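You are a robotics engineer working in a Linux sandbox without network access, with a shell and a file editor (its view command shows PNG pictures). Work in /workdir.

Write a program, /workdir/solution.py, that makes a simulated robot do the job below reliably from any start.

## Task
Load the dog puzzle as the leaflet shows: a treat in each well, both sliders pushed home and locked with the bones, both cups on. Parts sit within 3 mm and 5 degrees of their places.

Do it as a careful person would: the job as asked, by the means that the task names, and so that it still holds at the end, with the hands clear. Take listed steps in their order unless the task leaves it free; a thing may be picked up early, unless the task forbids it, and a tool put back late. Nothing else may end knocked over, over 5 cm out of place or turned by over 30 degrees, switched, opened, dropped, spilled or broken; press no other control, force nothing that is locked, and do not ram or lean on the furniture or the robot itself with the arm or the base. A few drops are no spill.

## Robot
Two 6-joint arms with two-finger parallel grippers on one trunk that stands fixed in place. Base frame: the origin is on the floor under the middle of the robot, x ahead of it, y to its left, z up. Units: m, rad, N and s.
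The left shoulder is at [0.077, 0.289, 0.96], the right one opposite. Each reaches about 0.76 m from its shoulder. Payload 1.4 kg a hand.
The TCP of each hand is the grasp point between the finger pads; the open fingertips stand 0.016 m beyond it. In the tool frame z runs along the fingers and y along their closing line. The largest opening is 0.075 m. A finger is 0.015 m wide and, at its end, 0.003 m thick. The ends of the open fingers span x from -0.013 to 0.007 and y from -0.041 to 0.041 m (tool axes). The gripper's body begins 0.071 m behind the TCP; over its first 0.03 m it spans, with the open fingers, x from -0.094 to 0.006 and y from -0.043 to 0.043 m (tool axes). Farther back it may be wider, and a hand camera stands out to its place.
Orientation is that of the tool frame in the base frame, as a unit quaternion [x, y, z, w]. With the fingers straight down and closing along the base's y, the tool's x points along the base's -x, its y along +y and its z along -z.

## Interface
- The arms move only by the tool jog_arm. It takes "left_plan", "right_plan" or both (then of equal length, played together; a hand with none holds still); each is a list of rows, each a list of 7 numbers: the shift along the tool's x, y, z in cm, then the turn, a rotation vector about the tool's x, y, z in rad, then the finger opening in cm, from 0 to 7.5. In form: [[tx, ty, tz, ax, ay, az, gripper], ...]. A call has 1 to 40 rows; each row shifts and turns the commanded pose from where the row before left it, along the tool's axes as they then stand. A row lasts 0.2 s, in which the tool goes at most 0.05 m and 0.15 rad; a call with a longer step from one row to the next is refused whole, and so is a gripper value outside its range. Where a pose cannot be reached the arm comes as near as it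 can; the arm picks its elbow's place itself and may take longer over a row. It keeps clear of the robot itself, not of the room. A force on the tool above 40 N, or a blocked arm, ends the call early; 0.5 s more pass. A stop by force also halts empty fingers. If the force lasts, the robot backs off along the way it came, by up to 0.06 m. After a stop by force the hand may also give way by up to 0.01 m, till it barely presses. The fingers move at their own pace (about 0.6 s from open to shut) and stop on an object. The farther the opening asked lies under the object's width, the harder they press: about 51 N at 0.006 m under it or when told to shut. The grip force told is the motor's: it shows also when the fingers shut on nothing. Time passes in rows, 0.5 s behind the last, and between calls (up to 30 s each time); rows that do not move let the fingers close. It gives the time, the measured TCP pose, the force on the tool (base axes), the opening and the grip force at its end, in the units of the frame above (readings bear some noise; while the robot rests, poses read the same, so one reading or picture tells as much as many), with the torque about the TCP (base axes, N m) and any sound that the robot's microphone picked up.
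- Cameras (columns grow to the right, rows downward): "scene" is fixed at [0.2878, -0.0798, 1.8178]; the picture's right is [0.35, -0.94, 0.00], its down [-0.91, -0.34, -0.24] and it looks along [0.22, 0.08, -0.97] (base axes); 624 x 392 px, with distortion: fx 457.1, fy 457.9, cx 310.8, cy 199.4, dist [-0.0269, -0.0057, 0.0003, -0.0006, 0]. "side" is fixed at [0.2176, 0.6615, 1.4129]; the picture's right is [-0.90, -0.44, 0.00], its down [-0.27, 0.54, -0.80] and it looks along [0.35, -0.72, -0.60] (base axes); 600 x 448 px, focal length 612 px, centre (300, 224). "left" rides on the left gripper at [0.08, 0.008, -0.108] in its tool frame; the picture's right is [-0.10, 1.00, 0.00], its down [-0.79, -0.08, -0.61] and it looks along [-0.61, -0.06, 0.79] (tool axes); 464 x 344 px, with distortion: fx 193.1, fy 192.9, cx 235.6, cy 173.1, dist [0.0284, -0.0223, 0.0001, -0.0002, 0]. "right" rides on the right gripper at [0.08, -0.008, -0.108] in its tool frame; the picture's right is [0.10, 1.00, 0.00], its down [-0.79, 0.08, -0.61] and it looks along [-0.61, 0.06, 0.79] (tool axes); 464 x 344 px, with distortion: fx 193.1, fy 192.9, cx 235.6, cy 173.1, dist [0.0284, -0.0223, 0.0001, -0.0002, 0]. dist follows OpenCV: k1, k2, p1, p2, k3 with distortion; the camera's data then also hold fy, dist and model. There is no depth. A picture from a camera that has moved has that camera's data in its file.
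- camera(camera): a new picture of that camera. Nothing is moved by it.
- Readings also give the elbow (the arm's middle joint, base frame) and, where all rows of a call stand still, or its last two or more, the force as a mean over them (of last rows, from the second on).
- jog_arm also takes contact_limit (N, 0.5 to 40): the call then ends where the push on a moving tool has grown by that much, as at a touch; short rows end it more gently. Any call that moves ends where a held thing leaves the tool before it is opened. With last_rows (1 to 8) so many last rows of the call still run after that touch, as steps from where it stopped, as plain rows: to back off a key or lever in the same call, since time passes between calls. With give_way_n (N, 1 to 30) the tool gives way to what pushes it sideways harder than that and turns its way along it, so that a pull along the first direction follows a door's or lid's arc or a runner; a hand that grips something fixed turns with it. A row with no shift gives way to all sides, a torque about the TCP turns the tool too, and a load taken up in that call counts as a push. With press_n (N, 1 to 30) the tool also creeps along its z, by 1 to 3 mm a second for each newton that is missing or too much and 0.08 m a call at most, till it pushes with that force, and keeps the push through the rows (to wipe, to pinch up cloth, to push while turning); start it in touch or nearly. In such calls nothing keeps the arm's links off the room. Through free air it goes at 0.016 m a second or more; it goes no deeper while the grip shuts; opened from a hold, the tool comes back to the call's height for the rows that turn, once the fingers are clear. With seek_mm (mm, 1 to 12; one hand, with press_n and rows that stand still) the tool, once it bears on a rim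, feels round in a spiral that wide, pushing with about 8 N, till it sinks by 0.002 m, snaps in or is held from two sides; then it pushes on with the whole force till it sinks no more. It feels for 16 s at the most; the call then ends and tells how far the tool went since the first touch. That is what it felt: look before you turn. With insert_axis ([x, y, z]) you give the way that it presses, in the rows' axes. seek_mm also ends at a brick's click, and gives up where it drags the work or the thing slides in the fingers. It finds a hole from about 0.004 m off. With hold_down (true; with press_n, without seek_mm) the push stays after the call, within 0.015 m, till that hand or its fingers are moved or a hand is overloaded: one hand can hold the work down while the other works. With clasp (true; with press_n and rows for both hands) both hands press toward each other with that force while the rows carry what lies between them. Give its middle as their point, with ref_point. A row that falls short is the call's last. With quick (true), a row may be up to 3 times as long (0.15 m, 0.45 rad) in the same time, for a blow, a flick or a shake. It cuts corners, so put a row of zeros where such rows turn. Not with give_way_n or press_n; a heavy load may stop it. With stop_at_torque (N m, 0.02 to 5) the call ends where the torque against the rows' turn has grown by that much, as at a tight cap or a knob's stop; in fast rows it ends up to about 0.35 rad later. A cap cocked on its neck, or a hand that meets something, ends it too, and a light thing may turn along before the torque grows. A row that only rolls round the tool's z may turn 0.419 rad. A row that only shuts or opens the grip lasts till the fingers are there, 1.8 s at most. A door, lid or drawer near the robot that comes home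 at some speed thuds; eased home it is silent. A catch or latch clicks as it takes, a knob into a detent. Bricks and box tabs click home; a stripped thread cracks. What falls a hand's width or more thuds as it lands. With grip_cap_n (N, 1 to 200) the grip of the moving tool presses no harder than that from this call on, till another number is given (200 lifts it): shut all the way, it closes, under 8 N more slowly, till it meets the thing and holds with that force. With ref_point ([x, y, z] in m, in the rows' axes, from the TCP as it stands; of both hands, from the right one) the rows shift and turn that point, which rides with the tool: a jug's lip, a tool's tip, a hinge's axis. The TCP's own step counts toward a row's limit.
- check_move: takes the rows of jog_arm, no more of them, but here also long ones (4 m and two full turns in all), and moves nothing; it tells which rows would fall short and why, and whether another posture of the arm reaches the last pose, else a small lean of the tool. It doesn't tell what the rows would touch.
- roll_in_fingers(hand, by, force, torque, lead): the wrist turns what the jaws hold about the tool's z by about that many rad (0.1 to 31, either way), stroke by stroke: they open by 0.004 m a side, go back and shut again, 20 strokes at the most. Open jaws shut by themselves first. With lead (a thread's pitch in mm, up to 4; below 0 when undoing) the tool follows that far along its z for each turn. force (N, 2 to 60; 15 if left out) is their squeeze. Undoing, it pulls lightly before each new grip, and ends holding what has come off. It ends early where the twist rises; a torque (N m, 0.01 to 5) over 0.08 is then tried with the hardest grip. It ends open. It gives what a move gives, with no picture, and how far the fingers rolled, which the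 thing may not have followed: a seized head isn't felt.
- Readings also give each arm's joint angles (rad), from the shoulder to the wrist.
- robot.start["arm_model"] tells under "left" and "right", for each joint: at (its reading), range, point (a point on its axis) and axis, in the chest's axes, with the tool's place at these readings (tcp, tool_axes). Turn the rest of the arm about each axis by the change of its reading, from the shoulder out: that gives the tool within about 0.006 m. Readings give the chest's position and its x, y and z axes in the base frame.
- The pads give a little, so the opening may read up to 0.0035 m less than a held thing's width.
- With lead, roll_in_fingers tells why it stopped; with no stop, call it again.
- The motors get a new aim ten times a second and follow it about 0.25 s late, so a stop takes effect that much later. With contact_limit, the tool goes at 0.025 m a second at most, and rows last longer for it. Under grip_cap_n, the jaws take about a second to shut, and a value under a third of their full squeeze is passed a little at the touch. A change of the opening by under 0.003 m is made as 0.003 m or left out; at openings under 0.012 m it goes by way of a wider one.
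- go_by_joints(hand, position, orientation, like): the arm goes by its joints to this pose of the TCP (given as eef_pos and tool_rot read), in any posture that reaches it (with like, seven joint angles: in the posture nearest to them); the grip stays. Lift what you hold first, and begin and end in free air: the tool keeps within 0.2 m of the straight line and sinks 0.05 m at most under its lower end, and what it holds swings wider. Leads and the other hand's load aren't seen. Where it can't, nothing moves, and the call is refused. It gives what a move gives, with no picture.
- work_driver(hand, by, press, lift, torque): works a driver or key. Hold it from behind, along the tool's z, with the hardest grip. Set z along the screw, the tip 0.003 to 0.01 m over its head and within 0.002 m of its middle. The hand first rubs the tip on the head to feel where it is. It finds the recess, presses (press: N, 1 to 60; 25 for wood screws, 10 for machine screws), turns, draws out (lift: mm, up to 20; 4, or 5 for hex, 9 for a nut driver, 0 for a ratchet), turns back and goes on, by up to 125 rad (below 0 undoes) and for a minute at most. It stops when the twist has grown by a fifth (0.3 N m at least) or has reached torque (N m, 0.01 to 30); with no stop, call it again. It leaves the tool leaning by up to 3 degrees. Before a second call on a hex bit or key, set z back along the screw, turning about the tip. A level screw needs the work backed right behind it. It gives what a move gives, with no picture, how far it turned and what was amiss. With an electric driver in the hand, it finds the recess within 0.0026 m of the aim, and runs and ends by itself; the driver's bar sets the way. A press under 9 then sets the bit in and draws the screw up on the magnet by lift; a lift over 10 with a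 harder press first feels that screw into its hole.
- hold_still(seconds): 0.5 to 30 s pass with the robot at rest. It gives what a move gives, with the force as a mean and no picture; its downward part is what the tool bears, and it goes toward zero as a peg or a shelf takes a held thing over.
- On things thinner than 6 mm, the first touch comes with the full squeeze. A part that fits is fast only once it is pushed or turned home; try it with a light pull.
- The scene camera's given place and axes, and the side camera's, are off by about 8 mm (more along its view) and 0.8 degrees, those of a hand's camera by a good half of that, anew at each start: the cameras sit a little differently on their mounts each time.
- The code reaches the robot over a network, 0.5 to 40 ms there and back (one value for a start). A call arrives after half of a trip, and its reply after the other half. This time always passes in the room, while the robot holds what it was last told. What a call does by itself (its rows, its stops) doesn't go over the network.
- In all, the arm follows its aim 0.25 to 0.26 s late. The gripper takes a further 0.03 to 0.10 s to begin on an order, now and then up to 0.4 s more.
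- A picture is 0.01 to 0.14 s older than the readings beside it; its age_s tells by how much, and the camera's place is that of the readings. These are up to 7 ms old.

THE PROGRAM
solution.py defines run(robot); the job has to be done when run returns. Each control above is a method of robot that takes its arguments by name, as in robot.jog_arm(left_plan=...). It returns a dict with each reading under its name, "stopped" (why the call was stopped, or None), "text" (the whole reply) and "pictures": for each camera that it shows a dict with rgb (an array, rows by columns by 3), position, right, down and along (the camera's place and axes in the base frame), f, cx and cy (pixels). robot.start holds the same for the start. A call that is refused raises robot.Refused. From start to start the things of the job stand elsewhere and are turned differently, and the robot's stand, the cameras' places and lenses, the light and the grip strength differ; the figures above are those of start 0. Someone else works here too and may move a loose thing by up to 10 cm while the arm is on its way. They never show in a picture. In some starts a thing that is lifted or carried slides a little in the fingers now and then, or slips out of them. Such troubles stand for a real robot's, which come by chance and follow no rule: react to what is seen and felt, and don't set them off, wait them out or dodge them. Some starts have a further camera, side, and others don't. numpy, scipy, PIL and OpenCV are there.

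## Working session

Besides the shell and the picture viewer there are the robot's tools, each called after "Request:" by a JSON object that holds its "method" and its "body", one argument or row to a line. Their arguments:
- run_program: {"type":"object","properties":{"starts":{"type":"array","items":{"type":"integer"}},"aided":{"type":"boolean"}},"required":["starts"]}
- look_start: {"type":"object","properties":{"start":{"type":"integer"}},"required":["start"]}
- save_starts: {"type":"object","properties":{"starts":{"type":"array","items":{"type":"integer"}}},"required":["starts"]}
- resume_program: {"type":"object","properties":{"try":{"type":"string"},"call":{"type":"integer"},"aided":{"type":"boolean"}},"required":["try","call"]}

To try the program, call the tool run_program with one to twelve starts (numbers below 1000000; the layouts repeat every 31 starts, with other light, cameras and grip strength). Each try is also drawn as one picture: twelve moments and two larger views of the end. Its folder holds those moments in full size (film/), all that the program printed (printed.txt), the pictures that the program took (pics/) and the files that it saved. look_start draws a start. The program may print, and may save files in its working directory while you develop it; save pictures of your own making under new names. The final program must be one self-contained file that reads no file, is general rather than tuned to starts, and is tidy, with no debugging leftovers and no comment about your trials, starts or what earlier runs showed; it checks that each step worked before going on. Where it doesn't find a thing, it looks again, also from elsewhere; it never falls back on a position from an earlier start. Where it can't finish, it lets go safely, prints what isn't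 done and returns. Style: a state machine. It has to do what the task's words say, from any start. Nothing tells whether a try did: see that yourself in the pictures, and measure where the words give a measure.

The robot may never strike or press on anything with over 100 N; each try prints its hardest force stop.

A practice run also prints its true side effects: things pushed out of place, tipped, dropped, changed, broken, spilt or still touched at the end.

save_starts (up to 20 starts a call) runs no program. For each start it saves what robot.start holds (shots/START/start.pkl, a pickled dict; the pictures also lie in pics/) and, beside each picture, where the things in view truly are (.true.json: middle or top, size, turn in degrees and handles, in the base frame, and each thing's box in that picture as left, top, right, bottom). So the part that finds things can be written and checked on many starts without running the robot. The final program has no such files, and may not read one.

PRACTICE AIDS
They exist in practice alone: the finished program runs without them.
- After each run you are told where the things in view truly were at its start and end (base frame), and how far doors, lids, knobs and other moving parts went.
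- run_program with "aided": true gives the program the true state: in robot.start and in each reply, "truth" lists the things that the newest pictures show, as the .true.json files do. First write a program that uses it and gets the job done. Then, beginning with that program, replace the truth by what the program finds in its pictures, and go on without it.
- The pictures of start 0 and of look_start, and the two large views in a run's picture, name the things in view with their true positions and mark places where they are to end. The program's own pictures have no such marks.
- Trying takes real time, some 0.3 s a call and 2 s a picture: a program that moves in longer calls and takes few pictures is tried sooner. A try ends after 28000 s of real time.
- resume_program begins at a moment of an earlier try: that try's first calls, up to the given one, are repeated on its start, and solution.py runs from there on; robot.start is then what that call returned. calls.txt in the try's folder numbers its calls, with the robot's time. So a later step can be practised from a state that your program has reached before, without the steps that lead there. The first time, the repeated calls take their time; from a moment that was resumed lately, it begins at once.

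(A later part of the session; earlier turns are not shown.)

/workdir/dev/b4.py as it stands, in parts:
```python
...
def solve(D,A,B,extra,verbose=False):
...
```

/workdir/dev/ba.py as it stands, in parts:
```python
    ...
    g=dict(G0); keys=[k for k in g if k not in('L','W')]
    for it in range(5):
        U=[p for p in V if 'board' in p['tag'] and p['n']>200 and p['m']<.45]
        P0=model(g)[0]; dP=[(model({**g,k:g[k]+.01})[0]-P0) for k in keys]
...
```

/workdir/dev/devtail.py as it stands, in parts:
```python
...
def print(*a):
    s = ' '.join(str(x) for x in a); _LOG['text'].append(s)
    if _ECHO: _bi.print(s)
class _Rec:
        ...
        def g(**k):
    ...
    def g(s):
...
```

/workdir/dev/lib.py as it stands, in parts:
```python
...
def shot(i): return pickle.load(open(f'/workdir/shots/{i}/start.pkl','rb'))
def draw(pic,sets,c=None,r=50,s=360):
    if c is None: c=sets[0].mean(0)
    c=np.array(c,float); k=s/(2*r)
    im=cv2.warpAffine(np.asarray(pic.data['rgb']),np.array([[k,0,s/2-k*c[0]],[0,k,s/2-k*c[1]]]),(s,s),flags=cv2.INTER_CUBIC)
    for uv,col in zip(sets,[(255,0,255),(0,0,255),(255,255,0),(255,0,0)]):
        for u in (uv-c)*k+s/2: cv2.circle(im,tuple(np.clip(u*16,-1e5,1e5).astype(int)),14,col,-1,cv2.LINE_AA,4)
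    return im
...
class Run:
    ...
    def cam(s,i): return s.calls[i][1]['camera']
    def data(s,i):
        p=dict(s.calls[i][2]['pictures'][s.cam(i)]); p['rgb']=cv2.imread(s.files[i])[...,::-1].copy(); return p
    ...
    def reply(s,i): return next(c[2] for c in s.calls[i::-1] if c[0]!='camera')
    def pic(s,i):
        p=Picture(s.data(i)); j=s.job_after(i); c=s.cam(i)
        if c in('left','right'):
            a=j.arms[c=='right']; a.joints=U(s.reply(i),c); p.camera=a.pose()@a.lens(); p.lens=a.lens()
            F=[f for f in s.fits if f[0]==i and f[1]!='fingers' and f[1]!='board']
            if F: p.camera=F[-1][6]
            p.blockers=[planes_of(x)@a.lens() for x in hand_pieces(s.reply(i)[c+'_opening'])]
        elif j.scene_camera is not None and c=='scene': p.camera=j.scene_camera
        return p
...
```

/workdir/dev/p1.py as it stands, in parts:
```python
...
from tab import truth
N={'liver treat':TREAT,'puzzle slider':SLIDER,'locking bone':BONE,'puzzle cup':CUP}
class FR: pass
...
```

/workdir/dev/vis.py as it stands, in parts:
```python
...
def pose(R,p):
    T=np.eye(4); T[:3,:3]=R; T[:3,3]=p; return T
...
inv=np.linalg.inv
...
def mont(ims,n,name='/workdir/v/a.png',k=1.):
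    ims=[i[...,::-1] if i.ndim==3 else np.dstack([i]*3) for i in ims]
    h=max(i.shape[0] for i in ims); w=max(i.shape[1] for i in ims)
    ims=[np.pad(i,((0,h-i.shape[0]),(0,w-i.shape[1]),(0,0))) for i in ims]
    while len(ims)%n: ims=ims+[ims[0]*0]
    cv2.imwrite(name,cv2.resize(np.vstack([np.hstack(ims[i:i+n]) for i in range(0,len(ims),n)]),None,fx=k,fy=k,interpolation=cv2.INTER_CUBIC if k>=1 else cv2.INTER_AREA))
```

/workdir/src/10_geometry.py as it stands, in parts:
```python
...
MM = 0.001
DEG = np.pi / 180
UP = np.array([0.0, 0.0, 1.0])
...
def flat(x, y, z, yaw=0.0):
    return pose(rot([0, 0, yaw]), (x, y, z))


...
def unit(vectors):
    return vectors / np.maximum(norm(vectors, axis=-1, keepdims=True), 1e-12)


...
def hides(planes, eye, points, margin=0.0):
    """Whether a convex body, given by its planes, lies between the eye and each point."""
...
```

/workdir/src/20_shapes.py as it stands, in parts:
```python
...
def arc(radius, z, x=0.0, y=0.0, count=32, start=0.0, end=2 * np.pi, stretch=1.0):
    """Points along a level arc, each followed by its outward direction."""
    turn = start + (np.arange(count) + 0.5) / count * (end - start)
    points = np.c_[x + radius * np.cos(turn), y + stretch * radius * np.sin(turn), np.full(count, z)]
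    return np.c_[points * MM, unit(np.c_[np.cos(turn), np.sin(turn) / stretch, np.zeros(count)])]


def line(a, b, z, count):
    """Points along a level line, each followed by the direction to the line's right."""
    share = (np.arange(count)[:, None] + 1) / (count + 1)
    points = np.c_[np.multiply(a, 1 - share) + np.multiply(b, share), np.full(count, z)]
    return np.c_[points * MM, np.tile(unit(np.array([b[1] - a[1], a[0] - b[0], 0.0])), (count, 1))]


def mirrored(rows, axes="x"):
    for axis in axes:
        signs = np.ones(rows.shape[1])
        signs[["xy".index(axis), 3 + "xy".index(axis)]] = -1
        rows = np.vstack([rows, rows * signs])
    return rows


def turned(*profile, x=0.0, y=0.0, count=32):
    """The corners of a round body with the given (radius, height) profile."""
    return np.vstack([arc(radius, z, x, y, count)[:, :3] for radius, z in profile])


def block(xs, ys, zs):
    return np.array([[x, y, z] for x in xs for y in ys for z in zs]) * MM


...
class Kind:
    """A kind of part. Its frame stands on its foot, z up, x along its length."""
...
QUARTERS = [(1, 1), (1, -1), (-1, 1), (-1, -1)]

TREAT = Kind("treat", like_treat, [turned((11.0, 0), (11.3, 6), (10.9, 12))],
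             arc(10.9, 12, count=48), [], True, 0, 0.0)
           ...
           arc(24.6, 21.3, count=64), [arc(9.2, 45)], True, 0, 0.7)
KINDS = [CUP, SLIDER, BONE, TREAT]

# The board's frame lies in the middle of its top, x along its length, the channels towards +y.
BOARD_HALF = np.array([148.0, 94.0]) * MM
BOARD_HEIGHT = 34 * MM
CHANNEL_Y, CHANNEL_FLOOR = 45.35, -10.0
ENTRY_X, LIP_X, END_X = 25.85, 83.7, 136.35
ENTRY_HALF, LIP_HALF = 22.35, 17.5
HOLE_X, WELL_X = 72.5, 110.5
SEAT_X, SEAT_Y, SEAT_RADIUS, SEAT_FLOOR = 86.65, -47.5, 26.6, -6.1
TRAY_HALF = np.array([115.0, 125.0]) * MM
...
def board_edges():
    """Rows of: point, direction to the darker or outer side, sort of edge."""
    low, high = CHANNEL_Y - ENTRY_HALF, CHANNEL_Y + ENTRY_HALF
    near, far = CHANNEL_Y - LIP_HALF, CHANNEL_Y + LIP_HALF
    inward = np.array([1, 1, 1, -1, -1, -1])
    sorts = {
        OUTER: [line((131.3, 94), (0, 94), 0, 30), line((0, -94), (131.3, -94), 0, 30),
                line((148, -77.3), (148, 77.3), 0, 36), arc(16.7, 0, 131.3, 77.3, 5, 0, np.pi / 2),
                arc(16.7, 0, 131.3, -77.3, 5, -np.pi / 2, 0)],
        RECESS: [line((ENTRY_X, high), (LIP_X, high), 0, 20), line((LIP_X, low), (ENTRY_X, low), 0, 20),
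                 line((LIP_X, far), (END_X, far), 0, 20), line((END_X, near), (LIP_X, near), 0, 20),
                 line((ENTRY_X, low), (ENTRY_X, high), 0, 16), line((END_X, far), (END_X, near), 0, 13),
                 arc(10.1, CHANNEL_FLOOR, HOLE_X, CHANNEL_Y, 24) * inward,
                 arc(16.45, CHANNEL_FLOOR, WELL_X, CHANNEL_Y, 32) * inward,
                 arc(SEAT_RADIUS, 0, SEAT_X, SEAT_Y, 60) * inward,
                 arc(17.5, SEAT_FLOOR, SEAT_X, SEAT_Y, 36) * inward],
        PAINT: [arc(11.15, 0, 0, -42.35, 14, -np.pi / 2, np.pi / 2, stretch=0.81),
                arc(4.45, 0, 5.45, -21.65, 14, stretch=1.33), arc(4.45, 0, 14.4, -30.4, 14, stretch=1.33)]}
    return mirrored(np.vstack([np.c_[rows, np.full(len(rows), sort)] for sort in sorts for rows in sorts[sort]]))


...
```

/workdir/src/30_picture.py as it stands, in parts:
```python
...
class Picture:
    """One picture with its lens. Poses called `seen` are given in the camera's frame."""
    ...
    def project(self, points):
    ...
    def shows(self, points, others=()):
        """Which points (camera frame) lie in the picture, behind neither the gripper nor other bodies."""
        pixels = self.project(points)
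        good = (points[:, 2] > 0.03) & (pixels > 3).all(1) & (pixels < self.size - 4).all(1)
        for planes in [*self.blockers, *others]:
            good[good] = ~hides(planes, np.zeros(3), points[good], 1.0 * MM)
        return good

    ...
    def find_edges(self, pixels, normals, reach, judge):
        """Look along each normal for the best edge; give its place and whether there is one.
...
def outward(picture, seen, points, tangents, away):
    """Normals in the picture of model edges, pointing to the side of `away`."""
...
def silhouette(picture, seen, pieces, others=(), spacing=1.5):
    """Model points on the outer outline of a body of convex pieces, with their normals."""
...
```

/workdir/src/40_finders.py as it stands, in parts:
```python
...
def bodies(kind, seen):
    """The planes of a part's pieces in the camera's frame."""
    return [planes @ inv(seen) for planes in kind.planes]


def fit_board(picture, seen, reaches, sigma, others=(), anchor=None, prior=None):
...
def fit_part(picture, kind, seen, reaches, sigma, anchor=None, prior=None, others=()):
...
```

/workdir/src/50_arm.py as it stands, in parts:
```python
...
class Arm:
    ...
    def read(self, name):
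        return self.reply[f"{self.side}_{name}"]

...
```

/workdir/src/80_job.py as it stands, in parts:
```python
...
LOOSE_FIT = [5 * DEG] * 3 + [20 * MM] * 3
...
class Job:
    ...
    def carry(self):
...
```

View /workdir/v/a.png

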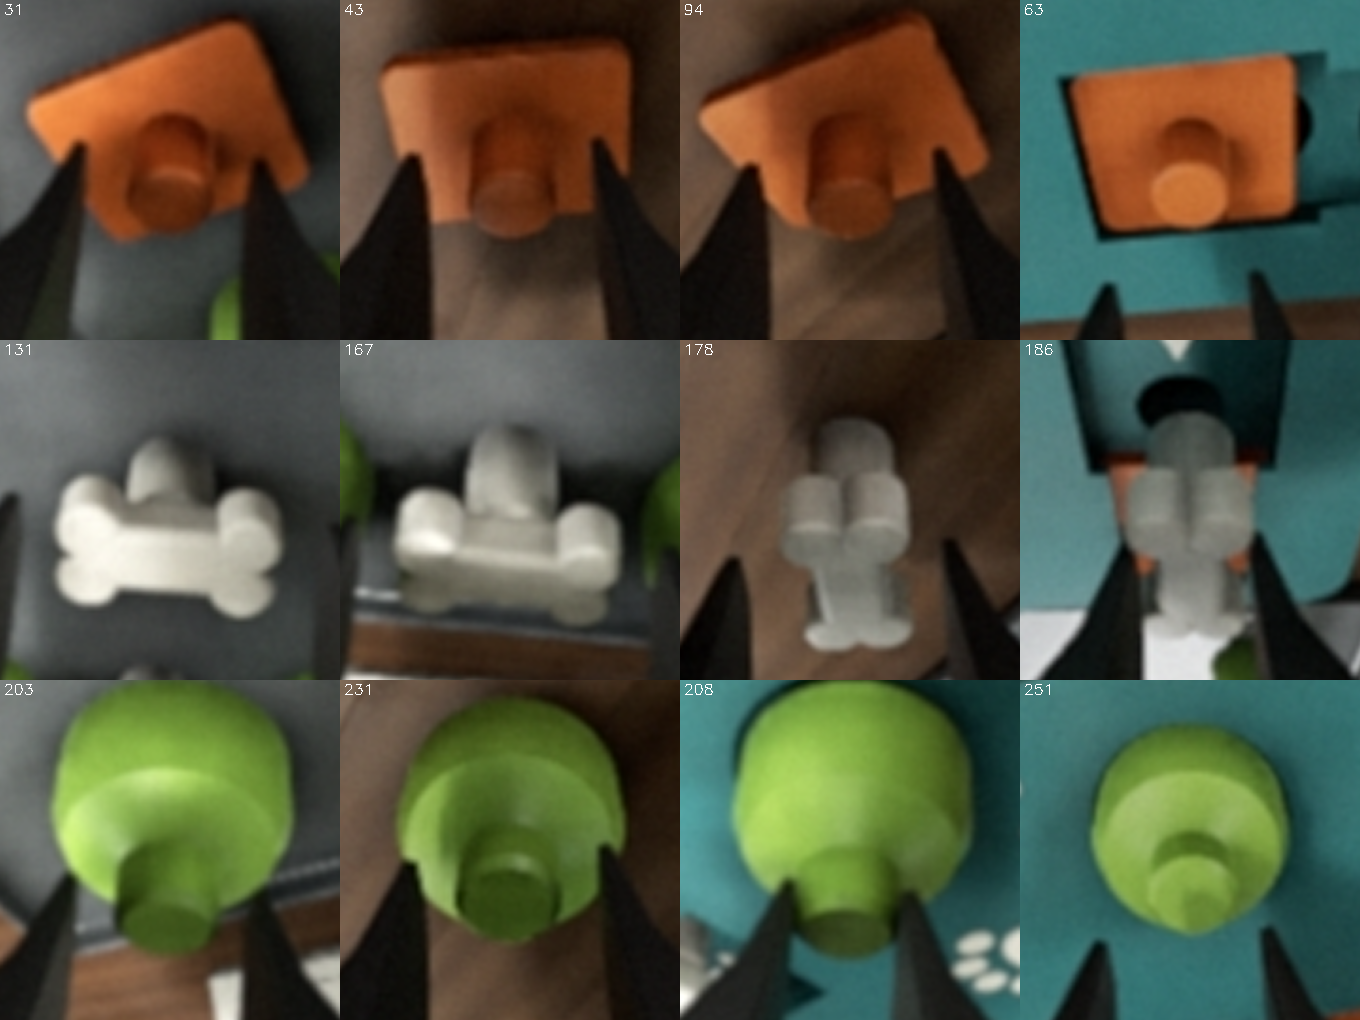

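```bash
cd /workdir && python3 - <<'E'
s=open('src/20_shapes.py').read()
for a,b in [("[148.0, 94.0]","[150.1, 95.3]"),("45.35, -10.0","46.0, -10.0"),("25.85, 83.7, 136.35","26.2, 84.9, 138.3"),("22.35, 17.5","22.65, 17.75"),
("72.5, 110.5","73.5, 112.0"),("86.65, -47.5, 26.6, -6.1","87.9, -48.2, 27.0, -6.2"),
("line((131.3, 94), (0, 94), 0, 30), line((0, -94), (131.3, -94), 0, 30)","line((133.2, 95.3), (0, 95.3), 0, 30), line((0, -95.3), (133.2, -95.3), 0, 30)"),
("line((148, -77.3), (148, 77.3), 0, 36), arc(16.7, 0, 131.3, 77.3, 5","line((150.1, -78.4), (150.1, 78.4), 0, 36), arc(16.9, 0, 133.2, 78.4, 5"),
("arc(16.7, 0, 131.3, -77.3","arc(16.9, 0, 133.2, -78.4"),("arc(10.1, CH","arc(10.25, CH"),("arc(16.45, CH","arc(16.7, CH"),("arc(17.5, SEAT","arc(17.8, SEAT"),
("arc(11.15, 0, 0, -42.35","arc(11.3, 0, 0, -42.95"),("arc(4.45, 0, 5.45, -21.65","arc(4.5, 0, 5.5, -21.95"),("arc(4.45, 0, 14.4, -30.4","arc(4.5, 0, 14.6, -30.85")]:
    assert a in s,a; s=s.replace(a,b)
open('src/20_shapes.py','w').write(s)
E
cd dev && cat > mkset.py <<'E'
# hand pictures with the true camera pose (from the board fit) and the true parts -> /tmp/set.pkl
from lib import *
N={'liver treat':'treat','puzzle slider':'slider','locking bone':'bone','puzzle cup':'cup'}
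out=[]
for name in sys.argv[1:]:
    R=Run(name); known={}
    for i in R.idx:
        side=R.cam(i)
        if side not in('left','right'): continue
        f=[f for f in R.fits if f[0]==i and f[1]=='board']; T=R.calls[i][2].get('truth') or []
        b=[t for t in T if 'board' in t['name']]
        if not f or not b: continue
        f=max(f,key=lambda f:f[4]); p=R.pic(i)
        if f[4]<200: continue
        B=flat(*b[0]['centre'][:2],.774,b[0]['yaw']*DEG); seen=f[3].copy()
        if name<'009': seen[:3,3]*=1.0145
        fit=fit_board(p,seen,(3,2,2),LOOSE_FIT)
        out.append(dict(run=name,i=i,file=R.files[i],data={k:v for k,v in p.data.items() if k!='rgb'},blockers=p.blockers,lens=p.lens,camera=B@inv(fit.seen),board=B,agree=fit.agree,
           opening=R.reply(i)[side+'_opening'],things=[dict(t,kind=N[t['name']]) for t in T if t['name'] in N]))
pickle.dump(out,open('/workdir/dev/set.pkl','wb')); print(len(out))
E
python3 mkset.py 006 008_start27 008_start4
cat >> lib.py <<'E'
def setpic(d):
    p=Picture({**d['data'],'rgb':cv2.imread(d['file'])[...,::-1].copy()}); p.camera=d['camera']; p.blockers=d['blockers']; return p
KN={k.name:k for k in KINDS}
def tpose(t): return flat(*t['centre'][:2],t['foot_top_z'][0],t['yaw']*DEG)
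E
cat > c1.py <<'E'
from lib import *
from scipy.spatial import cKDTree
S=pickle.load(open('set.pkl','rb'))
def slider(L,W,rc,t,kr,kr2,H):
    a,b=L-rc,W-rc
    return Kind("slider", like_slider,[np.vstack([turned((rc, 0), (rc, t), x=a * i, y=b * j, count=24) for i, j in QUARTERS]),turned((kr, t), (kr2, H),count=48)],
      mirrored(np.vstack([line((L, 0), (L, b), t, 12), line((a, W), (0, W), t, 14),arc(rc, t, a, b, 4, 0, np.pi / 2)]), "xy"),[arc(kr2, H)], False, np.pi, 0.5)
def bone(pr,h0,H,w,lx,ly,lr):
    return Kind("bone", like_bone,[turned((pr, 0), (pr, h0),count=48), block((-lx, lx), (-w, w), (h0, H))]+ [turned((lr, h0), (lr, H), x=lx * i, y=ly * j, count=32) for i, j in QUARTERS],
      mirrored(np.vstack([line((9.5, w), (0, w), H, 6), arc(lr, H, lx, ly, 16, -0.8, 2.7)]), "xy"),[], True, np.pi, 0.15)
def cup(r0,r1,h1,kr,h2,kr2,H):
    return Kind("cup", like_cup, [turned((r0, 0), (r1, h1), (kr, h2), count=64), turned((kr, h2), (kr2, H),count=48)],arc(r1, h1, count=64), [arc(kr2, H)], True, 0, 0.7)
def treat(r0,r1,H): return Kind("treat", like_treat, [turned((r0, 0), (r1, H),count=48)],arc(r1, H, count=48), [], True, 0, 0.0)
M=dict(slider=(slider,[25.5,21.9,4.5,4.5,8.4,8.4,26]),bone=(bone,[9.6,30,42,7.1,15.8,5.3,6.5]),cup=(cup,[26.1,24.6,21.3,9.4,32,9.4,45]),treat=(treat,[11.2,11,12]))
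def outline(p,kind,seen,others):
    eye = inv(seen)[:3, 3]; points, away = kind.rims[:, :3], kind.rims[:, 3:]
    keep = p.shows(carry(seen, points), others) & (eye[2] > points[:, 2])
    for planes in kind.planes: keep &= ~hides(planes, eye, points + 0.6 * MM * (away + UP))
    if kind.use_silhouette: keep &= (unit(eye - points) * away).sum(1) > 0.15
    points, away = points[keep], away[keep]
    if len(points)==0: return np.zeros((0,2)),np.zeros((0,2)),np.zeros(0)
    n = outward(p, seen, points, np.cross(away, UP), away); c=np.full(len(points),0. if kind.use_silhouette else .3)
    if kind.use_silhouette:
        m,mn=silhouette(p,seen,kind.pieces,others,.7); points,n,c=np.vstack([points,m]),np.vstack([n,mn]),np.r_[c,np.full(len(m),.6)]
    return p.project(carry(seen,points)),n,c
name=sys.argv[1]; make,g=M[name]; g=np.array(g,float); g0=g.copy(); obs=[]
for d in S:
    ths=[t for t in d['things'] if t['kind']==name and t['tilt']==0 and round(t['foot_top_z'][0],3) in (.74,.744,.764,.749,.768,.76)]
    p=None
    for t in ths:
        seen=inv(d['camera'])@tpose(t)
        if norm(seen[:3,3])>.24 or seen[2,3]<.05 or norm(seen[:2,3])>1.2*seen[2,3]: continue
        if name!='cup' and name!='bone' and t['foot_top_z'][0]>.745 and not(name=='slider' and abs(carry(inv(d['board']),tpose(t)[:3,3])[0])<.07): continue
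        if name=='bone' and t['foot_top_z'][0]>.745: continue
        p=p or setpic(d); others=[pl for u in d['things'] if u is not t for pl in bodies(KN[u['kind']],inv(d['camera'])@tpose(u))]
        f=fit_part(p,make(*g),seen,(4,3,2),[1e-4,1e-4,.05 if KN[name].period else 1e-4,.003,.003,1e-5],others=others)
        if f.share>.55 and f.agree>40: obs.append([p,f.seen,others,seen,d['i']])
obs=obs[:40]; print(len(obs),'views')
for it in range(4):
    Hs=np.eye(len(g))*1.; bs=-(g-g0)*1.; K=make(*g); Ks=[make(*(g+.1*e)) for e in np.eye(len(g))]; rr=[]; back=[]
    for o in obs:
        p,seen,others=o[:3]; uv,n,c=outline(p,K,seen,others)
        e,ok=p.find_edges(uv,n,2,lambda i,ou,st:(norm(st,axis=-1),K.like(i)*(1-c[:,None]*K.like(ou)))); e=e[ok]; uv=uv[ok]; n=n[ok]
        r=((uv-e)*n).sum(1)
        def dd(k,s):
            u2,n2,_=outline(p,k,s,others); dist,j=cKDTree(np.c_[u2,3*n2]).query(np.c_[uv,3*n]); return np.clip(((u2[j]-uv)*unit(n+n2[j])).sum(1),-.4,.4)*(dist<2)
        Jg=np.stack([dd(k,seen)/.1 for k in Ks],1); Jp=np.stack([dd(K,seen@flat(1e-4,0,0)),dd(K,seen@flat(0,1e-4,0)),dd(K,seen@flat(0,0,0,.004))*(K.period>0)],1)/.1
        w=1/(1+(r/.5)**2)**2/.3**2/4; A=Jp.T@(Jp*w[:,None])+np.eye(3)*.1; C=Jg.T@(Jp*w[:,None]); bp=-Jp.T@(w*r)
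        Hs+=Jg.T@(Jg*w[:,None])-C@inv(A)@C.T; bs+=-Jg.T@(w*r)-C@inv(A)@bp; back.append((A,C,bp)); rr+=list(r)
    dg=np.linalg.solve(Hs,bs); g+=dg
    for o,(A,C,bp) in zip(obs,back): x=inv(A)@(bp-C.T@dg); o[1]=o[1]@flat(x[0]*MM,x[1]*MM,0,x[2]*.04)
    print(g,'+-',np.sqrt(np.diag(inv(Hs))),'mad',np.median(np.abs(rr)).round(3))
E=np.array([((o[0].camera@o[1])-(o[0].camera@o[3]))[:2,3]@np.c_[(u:=unit((o[0].camera@o[3]-o[0].camera)[:2,3])),[-u[1],u[0]]] for o in obs])*1000; print('err away,left',E.mean(0),E.std(0))
E
for k in slider bone cup treat; do echo $k; timeout 250 python3 c1.py $k | tail -3; done
```

```text
130
slider
[25.5  21.76  5.    5.6   8.4   8.31 26.15] +- [0.1  0.08 0.19 0.53 1.   0.07 0.45] mad 0.182
[25.48 21.74  5.02  5.77  8.4   8.33 26.17] +- [0.1  0.08 0.19 0.53 1.   0.07 0.44] mad 0.185
err away,left [-0.06 -0.17] [0.57 0.45]
bone
[10.03 29.04 41.14  7.09 16.09  5.57  6.55] +- [0.03 0.09 0.07 0.03 0.02 0.02 0.02] mad 0.264
[10.12 28.83 40.96  7.1  16.13  5.59  6.56] +- [0.03 0.09 0.07 0.03 0.02 0.02 0.02] mad 0.251
err away,left [ 1.05 -0.71] [0.92 0.56]
cup
[26.25 24.63 21.08  9.   31.64  9.32 44.22] +- [0.05 0.04 0.09 0.53 0.83 0.07 0.1 ] mad 0.321
[26.27 24.64 21.02  9.07 32.01  9.3  44.16] +- [0.05 0.04 0.09 0.56 0.98 0.07 0.1 ] mad 0.312
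err away,left [ 1.72 -0.3 ] [1.07 0.69]
treat
12 viewsTraceback (most recent call last):
  File "/workdir/dev/c1.py", line 43, in <module>
    e,ok=p.find_edges(uv,n,2,lambda i,ou,st:(norm(st,axis=-1),K.like(i)*(1-c[:,None]*K.like(ou)))); e=e[ok]; uv=uv[ok]; n=n[ok]
         ~~~~~~~~~~~~^^^^^^^^^^^^^^^^^^^^^^^^^^^^^^^^^^^^^^^^^^^^^^^^^^^^^^^^^^^^^^^^^^^^^^^^^^^^^
  File "/workdir/src/30_picture.py", line 59, in find_edges
    colours = self.sample(pixels[:, None] + normals[:, None] * along[:, None])
  File "/workdir/src/30_picture.py", line 32, in sample
    return cv2.remap(self.rgb if image is None else image, pixels[..., 0], pixels[..., 1],
           ~~~~~~~~~^^^^^^^^^^^^^^^^^^^^^^^^^^^^^^^^^^^^^^^^^^^^^^^^^^^^^^^^^^^^^^^^^^^^^^
                     cv2.INTER_CUBIC, borderMode=cv2.BORDER_REPLICATE)
                     ^^^^^^^^^^^^^^^^^^^^^^^^^^^^^^^^^^^^^^^^^^^^^^^^^
cv2.error: OpenCV(4.12.0) /io/opencv/modules/imgproc/src/imgwarp.cpp:1703: error: (-215:Assertion failed) !_map1.empty() in function 'remap'
```

```bash
cd /workdir/dev && python3 - <<'E'
s=open('c1.py').read()
s=s.replace("+np.eye(3)*.1; C=","+np.diag([30,30,.1]); C=").replace("bp=-Jp.T@(w*r)","bp=-Jp.T@(w*r)+30*np.r_[(inv(seen)@o[3])[:2,3]*1000,0]")
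s=s.replace("obs=obs[:40]","obs=[o for o in obs if len(outline(o[0],make(*g),o[1],o[2])[0])>20][:40]").replace("range(4):\n    Hs","range(5):\n    Hs")
s=s.replace("def cup(r0,r1,h1,kr,h2,kr2,H):","def cup(r0,r1,h1,kr,h2,kr2,H,z0):").replace("turned((r0, 0), (r1, h1), (kr, h2)","turned((r0, z0), (r1, h1), (kr, h2)").replace("9.4,32,9.4,45]","9.4,32,9.4,45,0]")
s=s.replace("def bone(pr,h0,H,w,lx,ly,lr):","def bone(pr,h0,H,w,lx,ly,lr,z0):").replace("turned((pr, 0), (pr, h0)","turned((pr, z0), (pr, h0)").replace("15.8,5.3,6.5]","15.8,5.3,6.5,0]")
s+='''
ims=[]
for o in obs[::max(1,len(obs)//6)][:6]:
    p,seen,others=o[:3]; uv,n,c=outline(p,K,seen,others); e,ok=p.find_edges(uv,n,2,lambda i,ou,st:(norm(st,axis=-1),K.like(i)*(1-c[:,None]*K.like(ou))))
    ims.append(draw(p,[uv[::2],e[ok][::2]],(uv.max(0)+uv.min(0))/2,np.ptp(uv,axis=0).max()*.6,260))
mont(ims,6,'/workdir/v/%s.png'%name)
'''
open('c1.py','w').write(s)
E
(timeout 500 python3 c1.py bone | tail -2 > /tmp/b.txt; timeout 300 python3 c1.py treat | tail -2 >> /tmp/b.txt) & timeout 500 python3 c1.py cup | tail -2;  timeout 300 python3 c1.py slider | tail -2; wait; cat /tmp/b.txt; python3 -c "
import cv2,numpy as np
I=[cv2.imread('/workdir/v/%s.png'%n) for n in ('bone','cup','slider','treat')]
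cv2.imwrite('/workdir/v/a.png',np.vstack([i for i in I if i is not None]))"
```

```text
[26.16 24.26 22.72  9.67 31.98  9.26 45.14  2.05] +- [0.04 0.04 0.08 0.55 0.98 0.07 0.1  0.08] mad 0.345
err away,left [-0.07 -0.08] [0.48 0.4 ]
[25.56 21.77  5.25  5.48  8.4   8.22 25.91] +- [0.03 0.04 0.2  0.09 1.   0.06 0.12] mad 0.22
err away,left [-0.01 -0.12] [0.22 0.27]
[10.12 30.15 42.12  7.01 15.97  5.55  6.48  2.32] +- [0.02 0.07 0.06 0.03 0.02 0.02 0.02 0.11] mad 0.239
err away,left [-0.08 -0.63] [0.49 0.48]
[11.66 11.41  9.63] +- [0.04 0.02 0.1 ] mad 0.292
err away,left [-0.04  0.47] [0.56 0.29]
```

View /workdir/v/a.png

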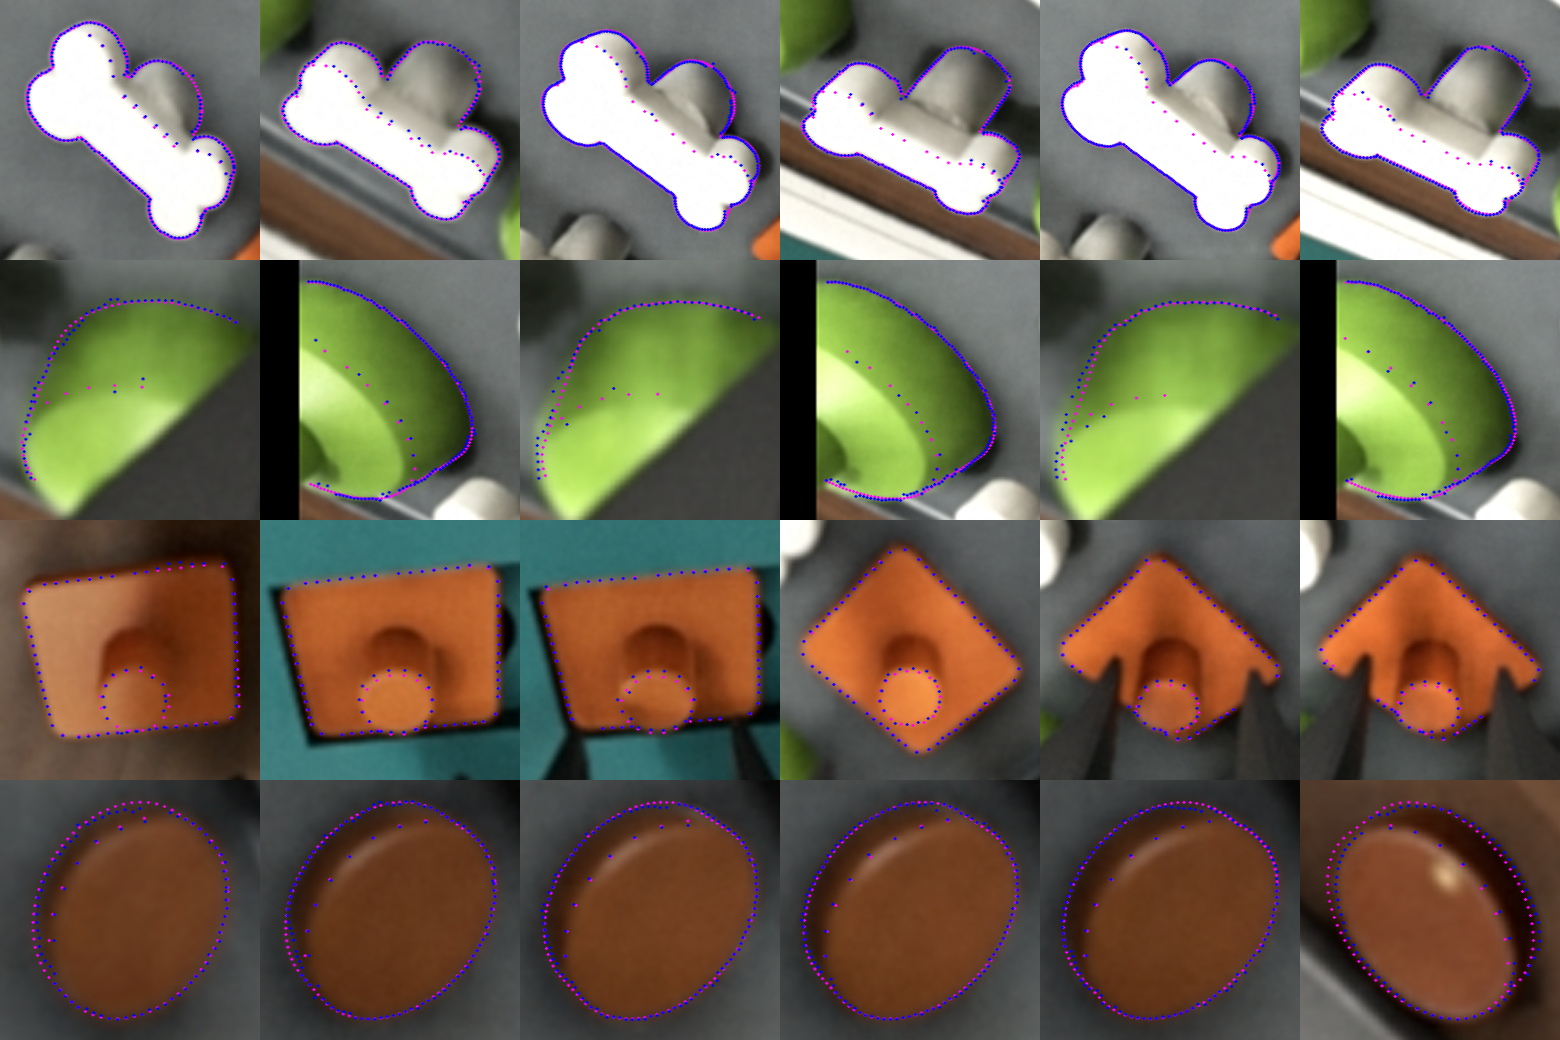

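```bash
cd /workdir/dev && python3 - <<'E'
s=open('c1.py').read()
s=s.replace("norm(seen[:2,3])>1.2*seen[2,3]","norm(seen[:2,3])>.7*seen[2,3]").replace("for d in S:","for d in S[::-1]:")
s=s.replace('def treat(r0,r1,H): return Kind("treat", like_treat, [turned((r0, 0), (r1, H),count=48)],arc(r1, H, count=48)','def treat(r0,r1,H,z0,h): return Kind("treat", like_treat, [turned((r0-1.5,0),(r0, z0),(r0,h), (r1, H),count=48)],arc(r1, H, count=48)').replace("[11.2,11,12]","[11.5,10.8,11.7,2,10]")
open('c1.py','w').write(s)
E
(timeout 500 python3 c1.py bone | tail -2 > /tmp/b.txt; timeout 300 python3 c1.py treat | tail -2 >> /tmp/b.txt) & timeout 500 python3 c1.py cup | tail -2; wait; cat /tmp/b.txt; python3 -c "
import cv2,numpy as np
I=[cv2.imread('/workdir/v/%s.png'%n) for n in ('bone','cup')]
cv2.imwrite('/workdir/v/a.png',np.vstack([i for i in I if i is not None]))"
```

```text
[26.33 24.65 21.26  9.51 31.99  9.29 44.86  1.72] +- [0.06 0.06 0.15 0.44 0.99 0.07 0.11 0.13] mad 0.323
err away,left [-0.04  0.12] [0.29 0.4 ]
[10.12 30.15 42.12  7.01 15.97  5.55  6.48  2.32] +- [0.02 0.07 0.06 0.03 0.02 0.02 0.02 0.11] mad 0.239
err away,left [-0.08 -0.63] [0.49 0.48]
[11.5 10.8 11.7  2.  10. ] +- [1. 1. 1. 1. 1.] mad nan
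err away,left nan nan
numpy/_core/fromnumeric.py:3860: RuntimeWarning: Mean of empty slice.
  return _methods._mean(a, axis=axis, dtype=dtype,
numpy/_core/_methods.py:144: RuntimeWarning: invalid value encountered in scalar divide
  ret = ret.dtype.type(ret / rcount)
/workdir/dev/c1.py:53: RuntimeWarning: Mean of empty slice.
  E=np.array([((o[0].camera@o[1])-(o[0].camera@o[3]))[:2,3]@np.c_[(u:=unit((o[0].camera@o[3]-o[0].camera)[:2,3])),[-u[1],u[0]]] for o in obs])*1000; print('err away,left',E.mean(0),E.std(0))
numpy/_core/_methods.py:222: RuntimeWarning: Degrees of freedom <= 0 for slice
  ret = _var(a, axis=axis, dtype=dtype, out=out, ddof=ddof,
numpy/_core/_methods.py:180: RuntimeWarning: invalid value encountered in divide
  arrmean = um.true_divide(arrmean, div, out=arrmean,
numpy/_core/_methods.py:214: RuntimeWarning: invalid value encountered in scalar divide
  ret = ret.dtype.type(ret / rcount)
Traceback (most recent call last):
  File "/workdir/dev/c1.py", line 59, in <module>
    mont(ims,6,'/workdir/v/%s.png'%name)
    ~~~~^^^^^^^^^^^^^^^^^^^^^^^^^^^^^^^^
  File "/workdir/dev/vis.py", line 26, in mont
    h=max(i.shape[0] for i in ims); w=max(i.shape[1] for i in ims)
ValueError: max() iterable argument is empty
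```

View /workdir/v/a.png

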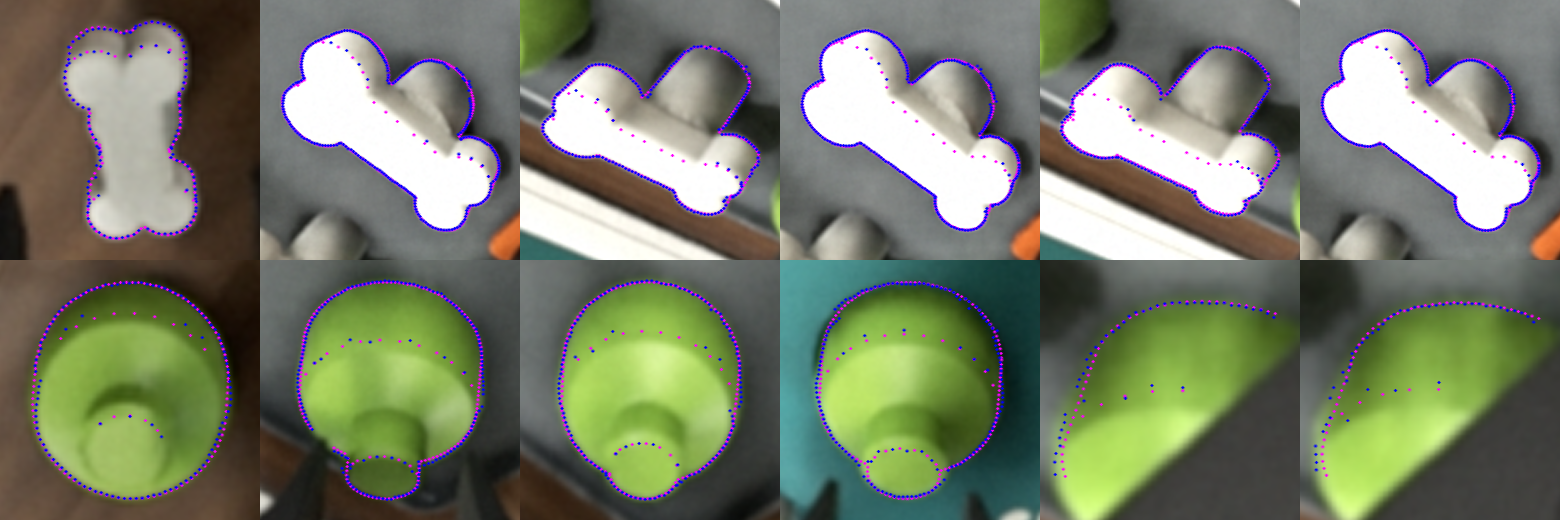

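```bash
cd /workdir/dev && sed -i 's/\[26.1,24.6,21.3,9.4,32,9.4,45,0\]/[26.2,24.0,25.5,8.8,32,9.2,45,1.5]/' c1.py && sed -i 's/norm(seen\[:2,3\])>.7\*seen\[2,3\]/norm(seen[:2,3])>(1.1 if name=="treat" else .6)*seen[2,3]/' c1.py && (timeout 300 python3 c1.py treat 2>&1| tail -2 > /tmp/b.txt) & cd /workdir/dev; sleep 1; timeout 500 python3 c1.py cup | tail -2; wait; cat /tmp/b.txt; cp ../v/cup.png ../v/a.png
```

```text
[26.53 23.85 24.46  9.22 32.01  9.27 44.84  2.06] +- [0.06 0.05 0.11 0.87 0.95 0.07 0.1  0.11] mad 0.372
err away,left [-0.02  0.03] [0.25 0.37]
[11.53 11.42  9.44 -0.78  8.85] +- [0.03 0.03 0.13 0.18 0.4 ] mad 0.283
err away,left [0.03 0.48] [0.58 0.3 ]
```

View /workdir/v/a.png

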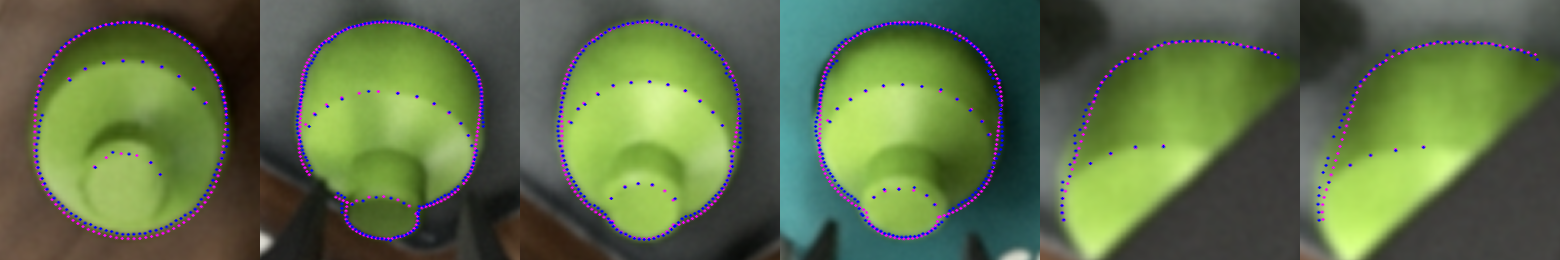

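```bash
cd /workdir/dev && python3 - <<'E'
s=open('c1.py').read()
s=s.replace("def cup(r0,r1,h1,kr,h2,kr2,H,z0):","def cup(r0,r1,h1,kr,h2,kr2,H,z0,rm,hm):").replace("turned((r0, z0), (r1, h1)","turned((r0, z0),(rm,hm), (r1, h1)").replace("[26.2,24.0,25.5,8.8,32,9.2,45,1.5]","[26.1,23.5,24.2,9,31,9.2,45,1.5,26,13]")
open('c1.py','w').write(s)
E
timeout 500 python3 c1.py cup | tail -2; grep -h "move" ../runs/008_*/log.txt | awk '{print $NF}' | sort | uniq -c | sort -k1 -n -r | head -20 | tr '\n' ';'
```

```text
[26.16 23.33 23.7   9.08 31.02  9.23 44.86  1.48 26.27 15.  ] +- [0.06 0.04 0.1  0.67 0.99 0.07 0.1  0.12 0.07 0.34] mad 0.224
err away,left [-0.04  0.09] [0.27 0.44]
     28 74.9;     26 35.0;     15 33.1;     15 30.8;     12 14.4;     10 16.8;     10 16.7;      9 60.8;      8 21.1;      6 35.1;      6 33.9;      6 25.7;      5 39.5;      5 39.1;      5 31.2;      5 20.5;      4 49.5;      4 49.0;      4 43.3;      4 42.9;
```

```bash
cd /workdir && python3 - <<'E'
s=open('src/20_shapes.py').read()
a=s.index('TREAT = Kind('); b=s.index('KINDS = [')
s=s[:a]+'''TREAT = Kind("treat", like_treat, [turned((11.5, 0), (11.5, 9.5), (7, 12))],
             arc(11.4, 9.6, count=48), [], True, 0, 0.0)
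SLIDER = Kind("slider", like_slider,
              [np.vstack([turned((5, 0), (5, 5.5), x=20.55 * i, y=16.75 * j, count=12) for i, j in QUARTERS]),
               turned((8.3, 5.5), (8.3, 26))],
              mirrored(np.vstack([line((25.55, 0), (25.55, 16.75), 5.5, 12), line((20.55, 21.75), (0, 21.75), 5.5, 14),
                                  arc(5, 5.5, 20.55, 16.75, 4, 0, np.pi / 2)]), "xy"),
              [arc(8.25, 26)], False, np.pi, 0.5)
BONE = Kind("bone", like_bone,
            [turned((8, 0), (10, 2.3), (10, 30)), block((-16, 16), (-7, 7), (30, 42))]
            + [turned((6.5, 30), (6.5, 42), x=16 * i, y=5.5 * j, count=16) for i, j in QUARTERS],
            mirrored(np.vstack([line((9.5, 7), (0, 7), 42, 6), arc(6.5, 42, 16, 5.5, 16, -0.8, 2.7)]), "xy"),
            [], True, np.pi, 0.15)
CUP = Kind("cup", like_cup,
           [turned((25, 0), (26.2, 1.5), (26.2, 15), (23.3, 23.7), (9.1, 31), count=48), turned((9.2, 31), (9.2, 44.9))],
           arc(23.3, 23.7, count=64), [arc(9.2, 44.9)], True, 0, 0.7)
'''+s[b:]
open('src/20_shapes.py','w').write(s)
E
cd dev && cat > b6.py <<'E'
from lib import *
ims=[]
for i in range(31):
    s=shot(i)
    for cam in ('side','scene'):
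      if cam not in s['pictures']: continue
      p=Picture(s['pictures'][cam])
      for h in ('left','right'):
        T=pose(Rotation.from_quat(s[h+'_tool_rot']).as_matrix(),s[h+'_eef_pos']); c=carry(inv(p.told)@T,np.array([[.05,0,-.1]])); uv=p.project(c)[0]
        view=(inv(T)@p.told)[:3,3]; view=unit(view)
        if (uv>50).all() and (uv<p.size-50).all() and c[0,2]>0: ims.append((-abs(view[1])*p.focal[0]/c[0,2],p,T,uv,c[0,2],view,i))
ims.sort(key=lambda x:x[0]); out=[]
for _,p,T,uv,z,view,i in ims[:4]:
    print(i,view,z)
    out.append(draw(p,[p.project(carry(inv(p.told)@T,block((60,115),(-30,30),(-95,-140)))),p.project(carry(inv(p.told)@T,np.array([[.08,0,-.108],[0,0,0]])))],uv,.14*p.focal[0]/z,380))
mont(out,4)
E
python3 b6.py
```

```text
28 [ 0.25  0.82 -0.51] 0.5744316681824996
20 [ 0.12  0.83 -0.54] 0.5998403684944554
5 [ 0.23  0.73 -0.64] 0.5708363923886591
3 [ 0.13  0.77 -0.62] 0.6000966933405659
```

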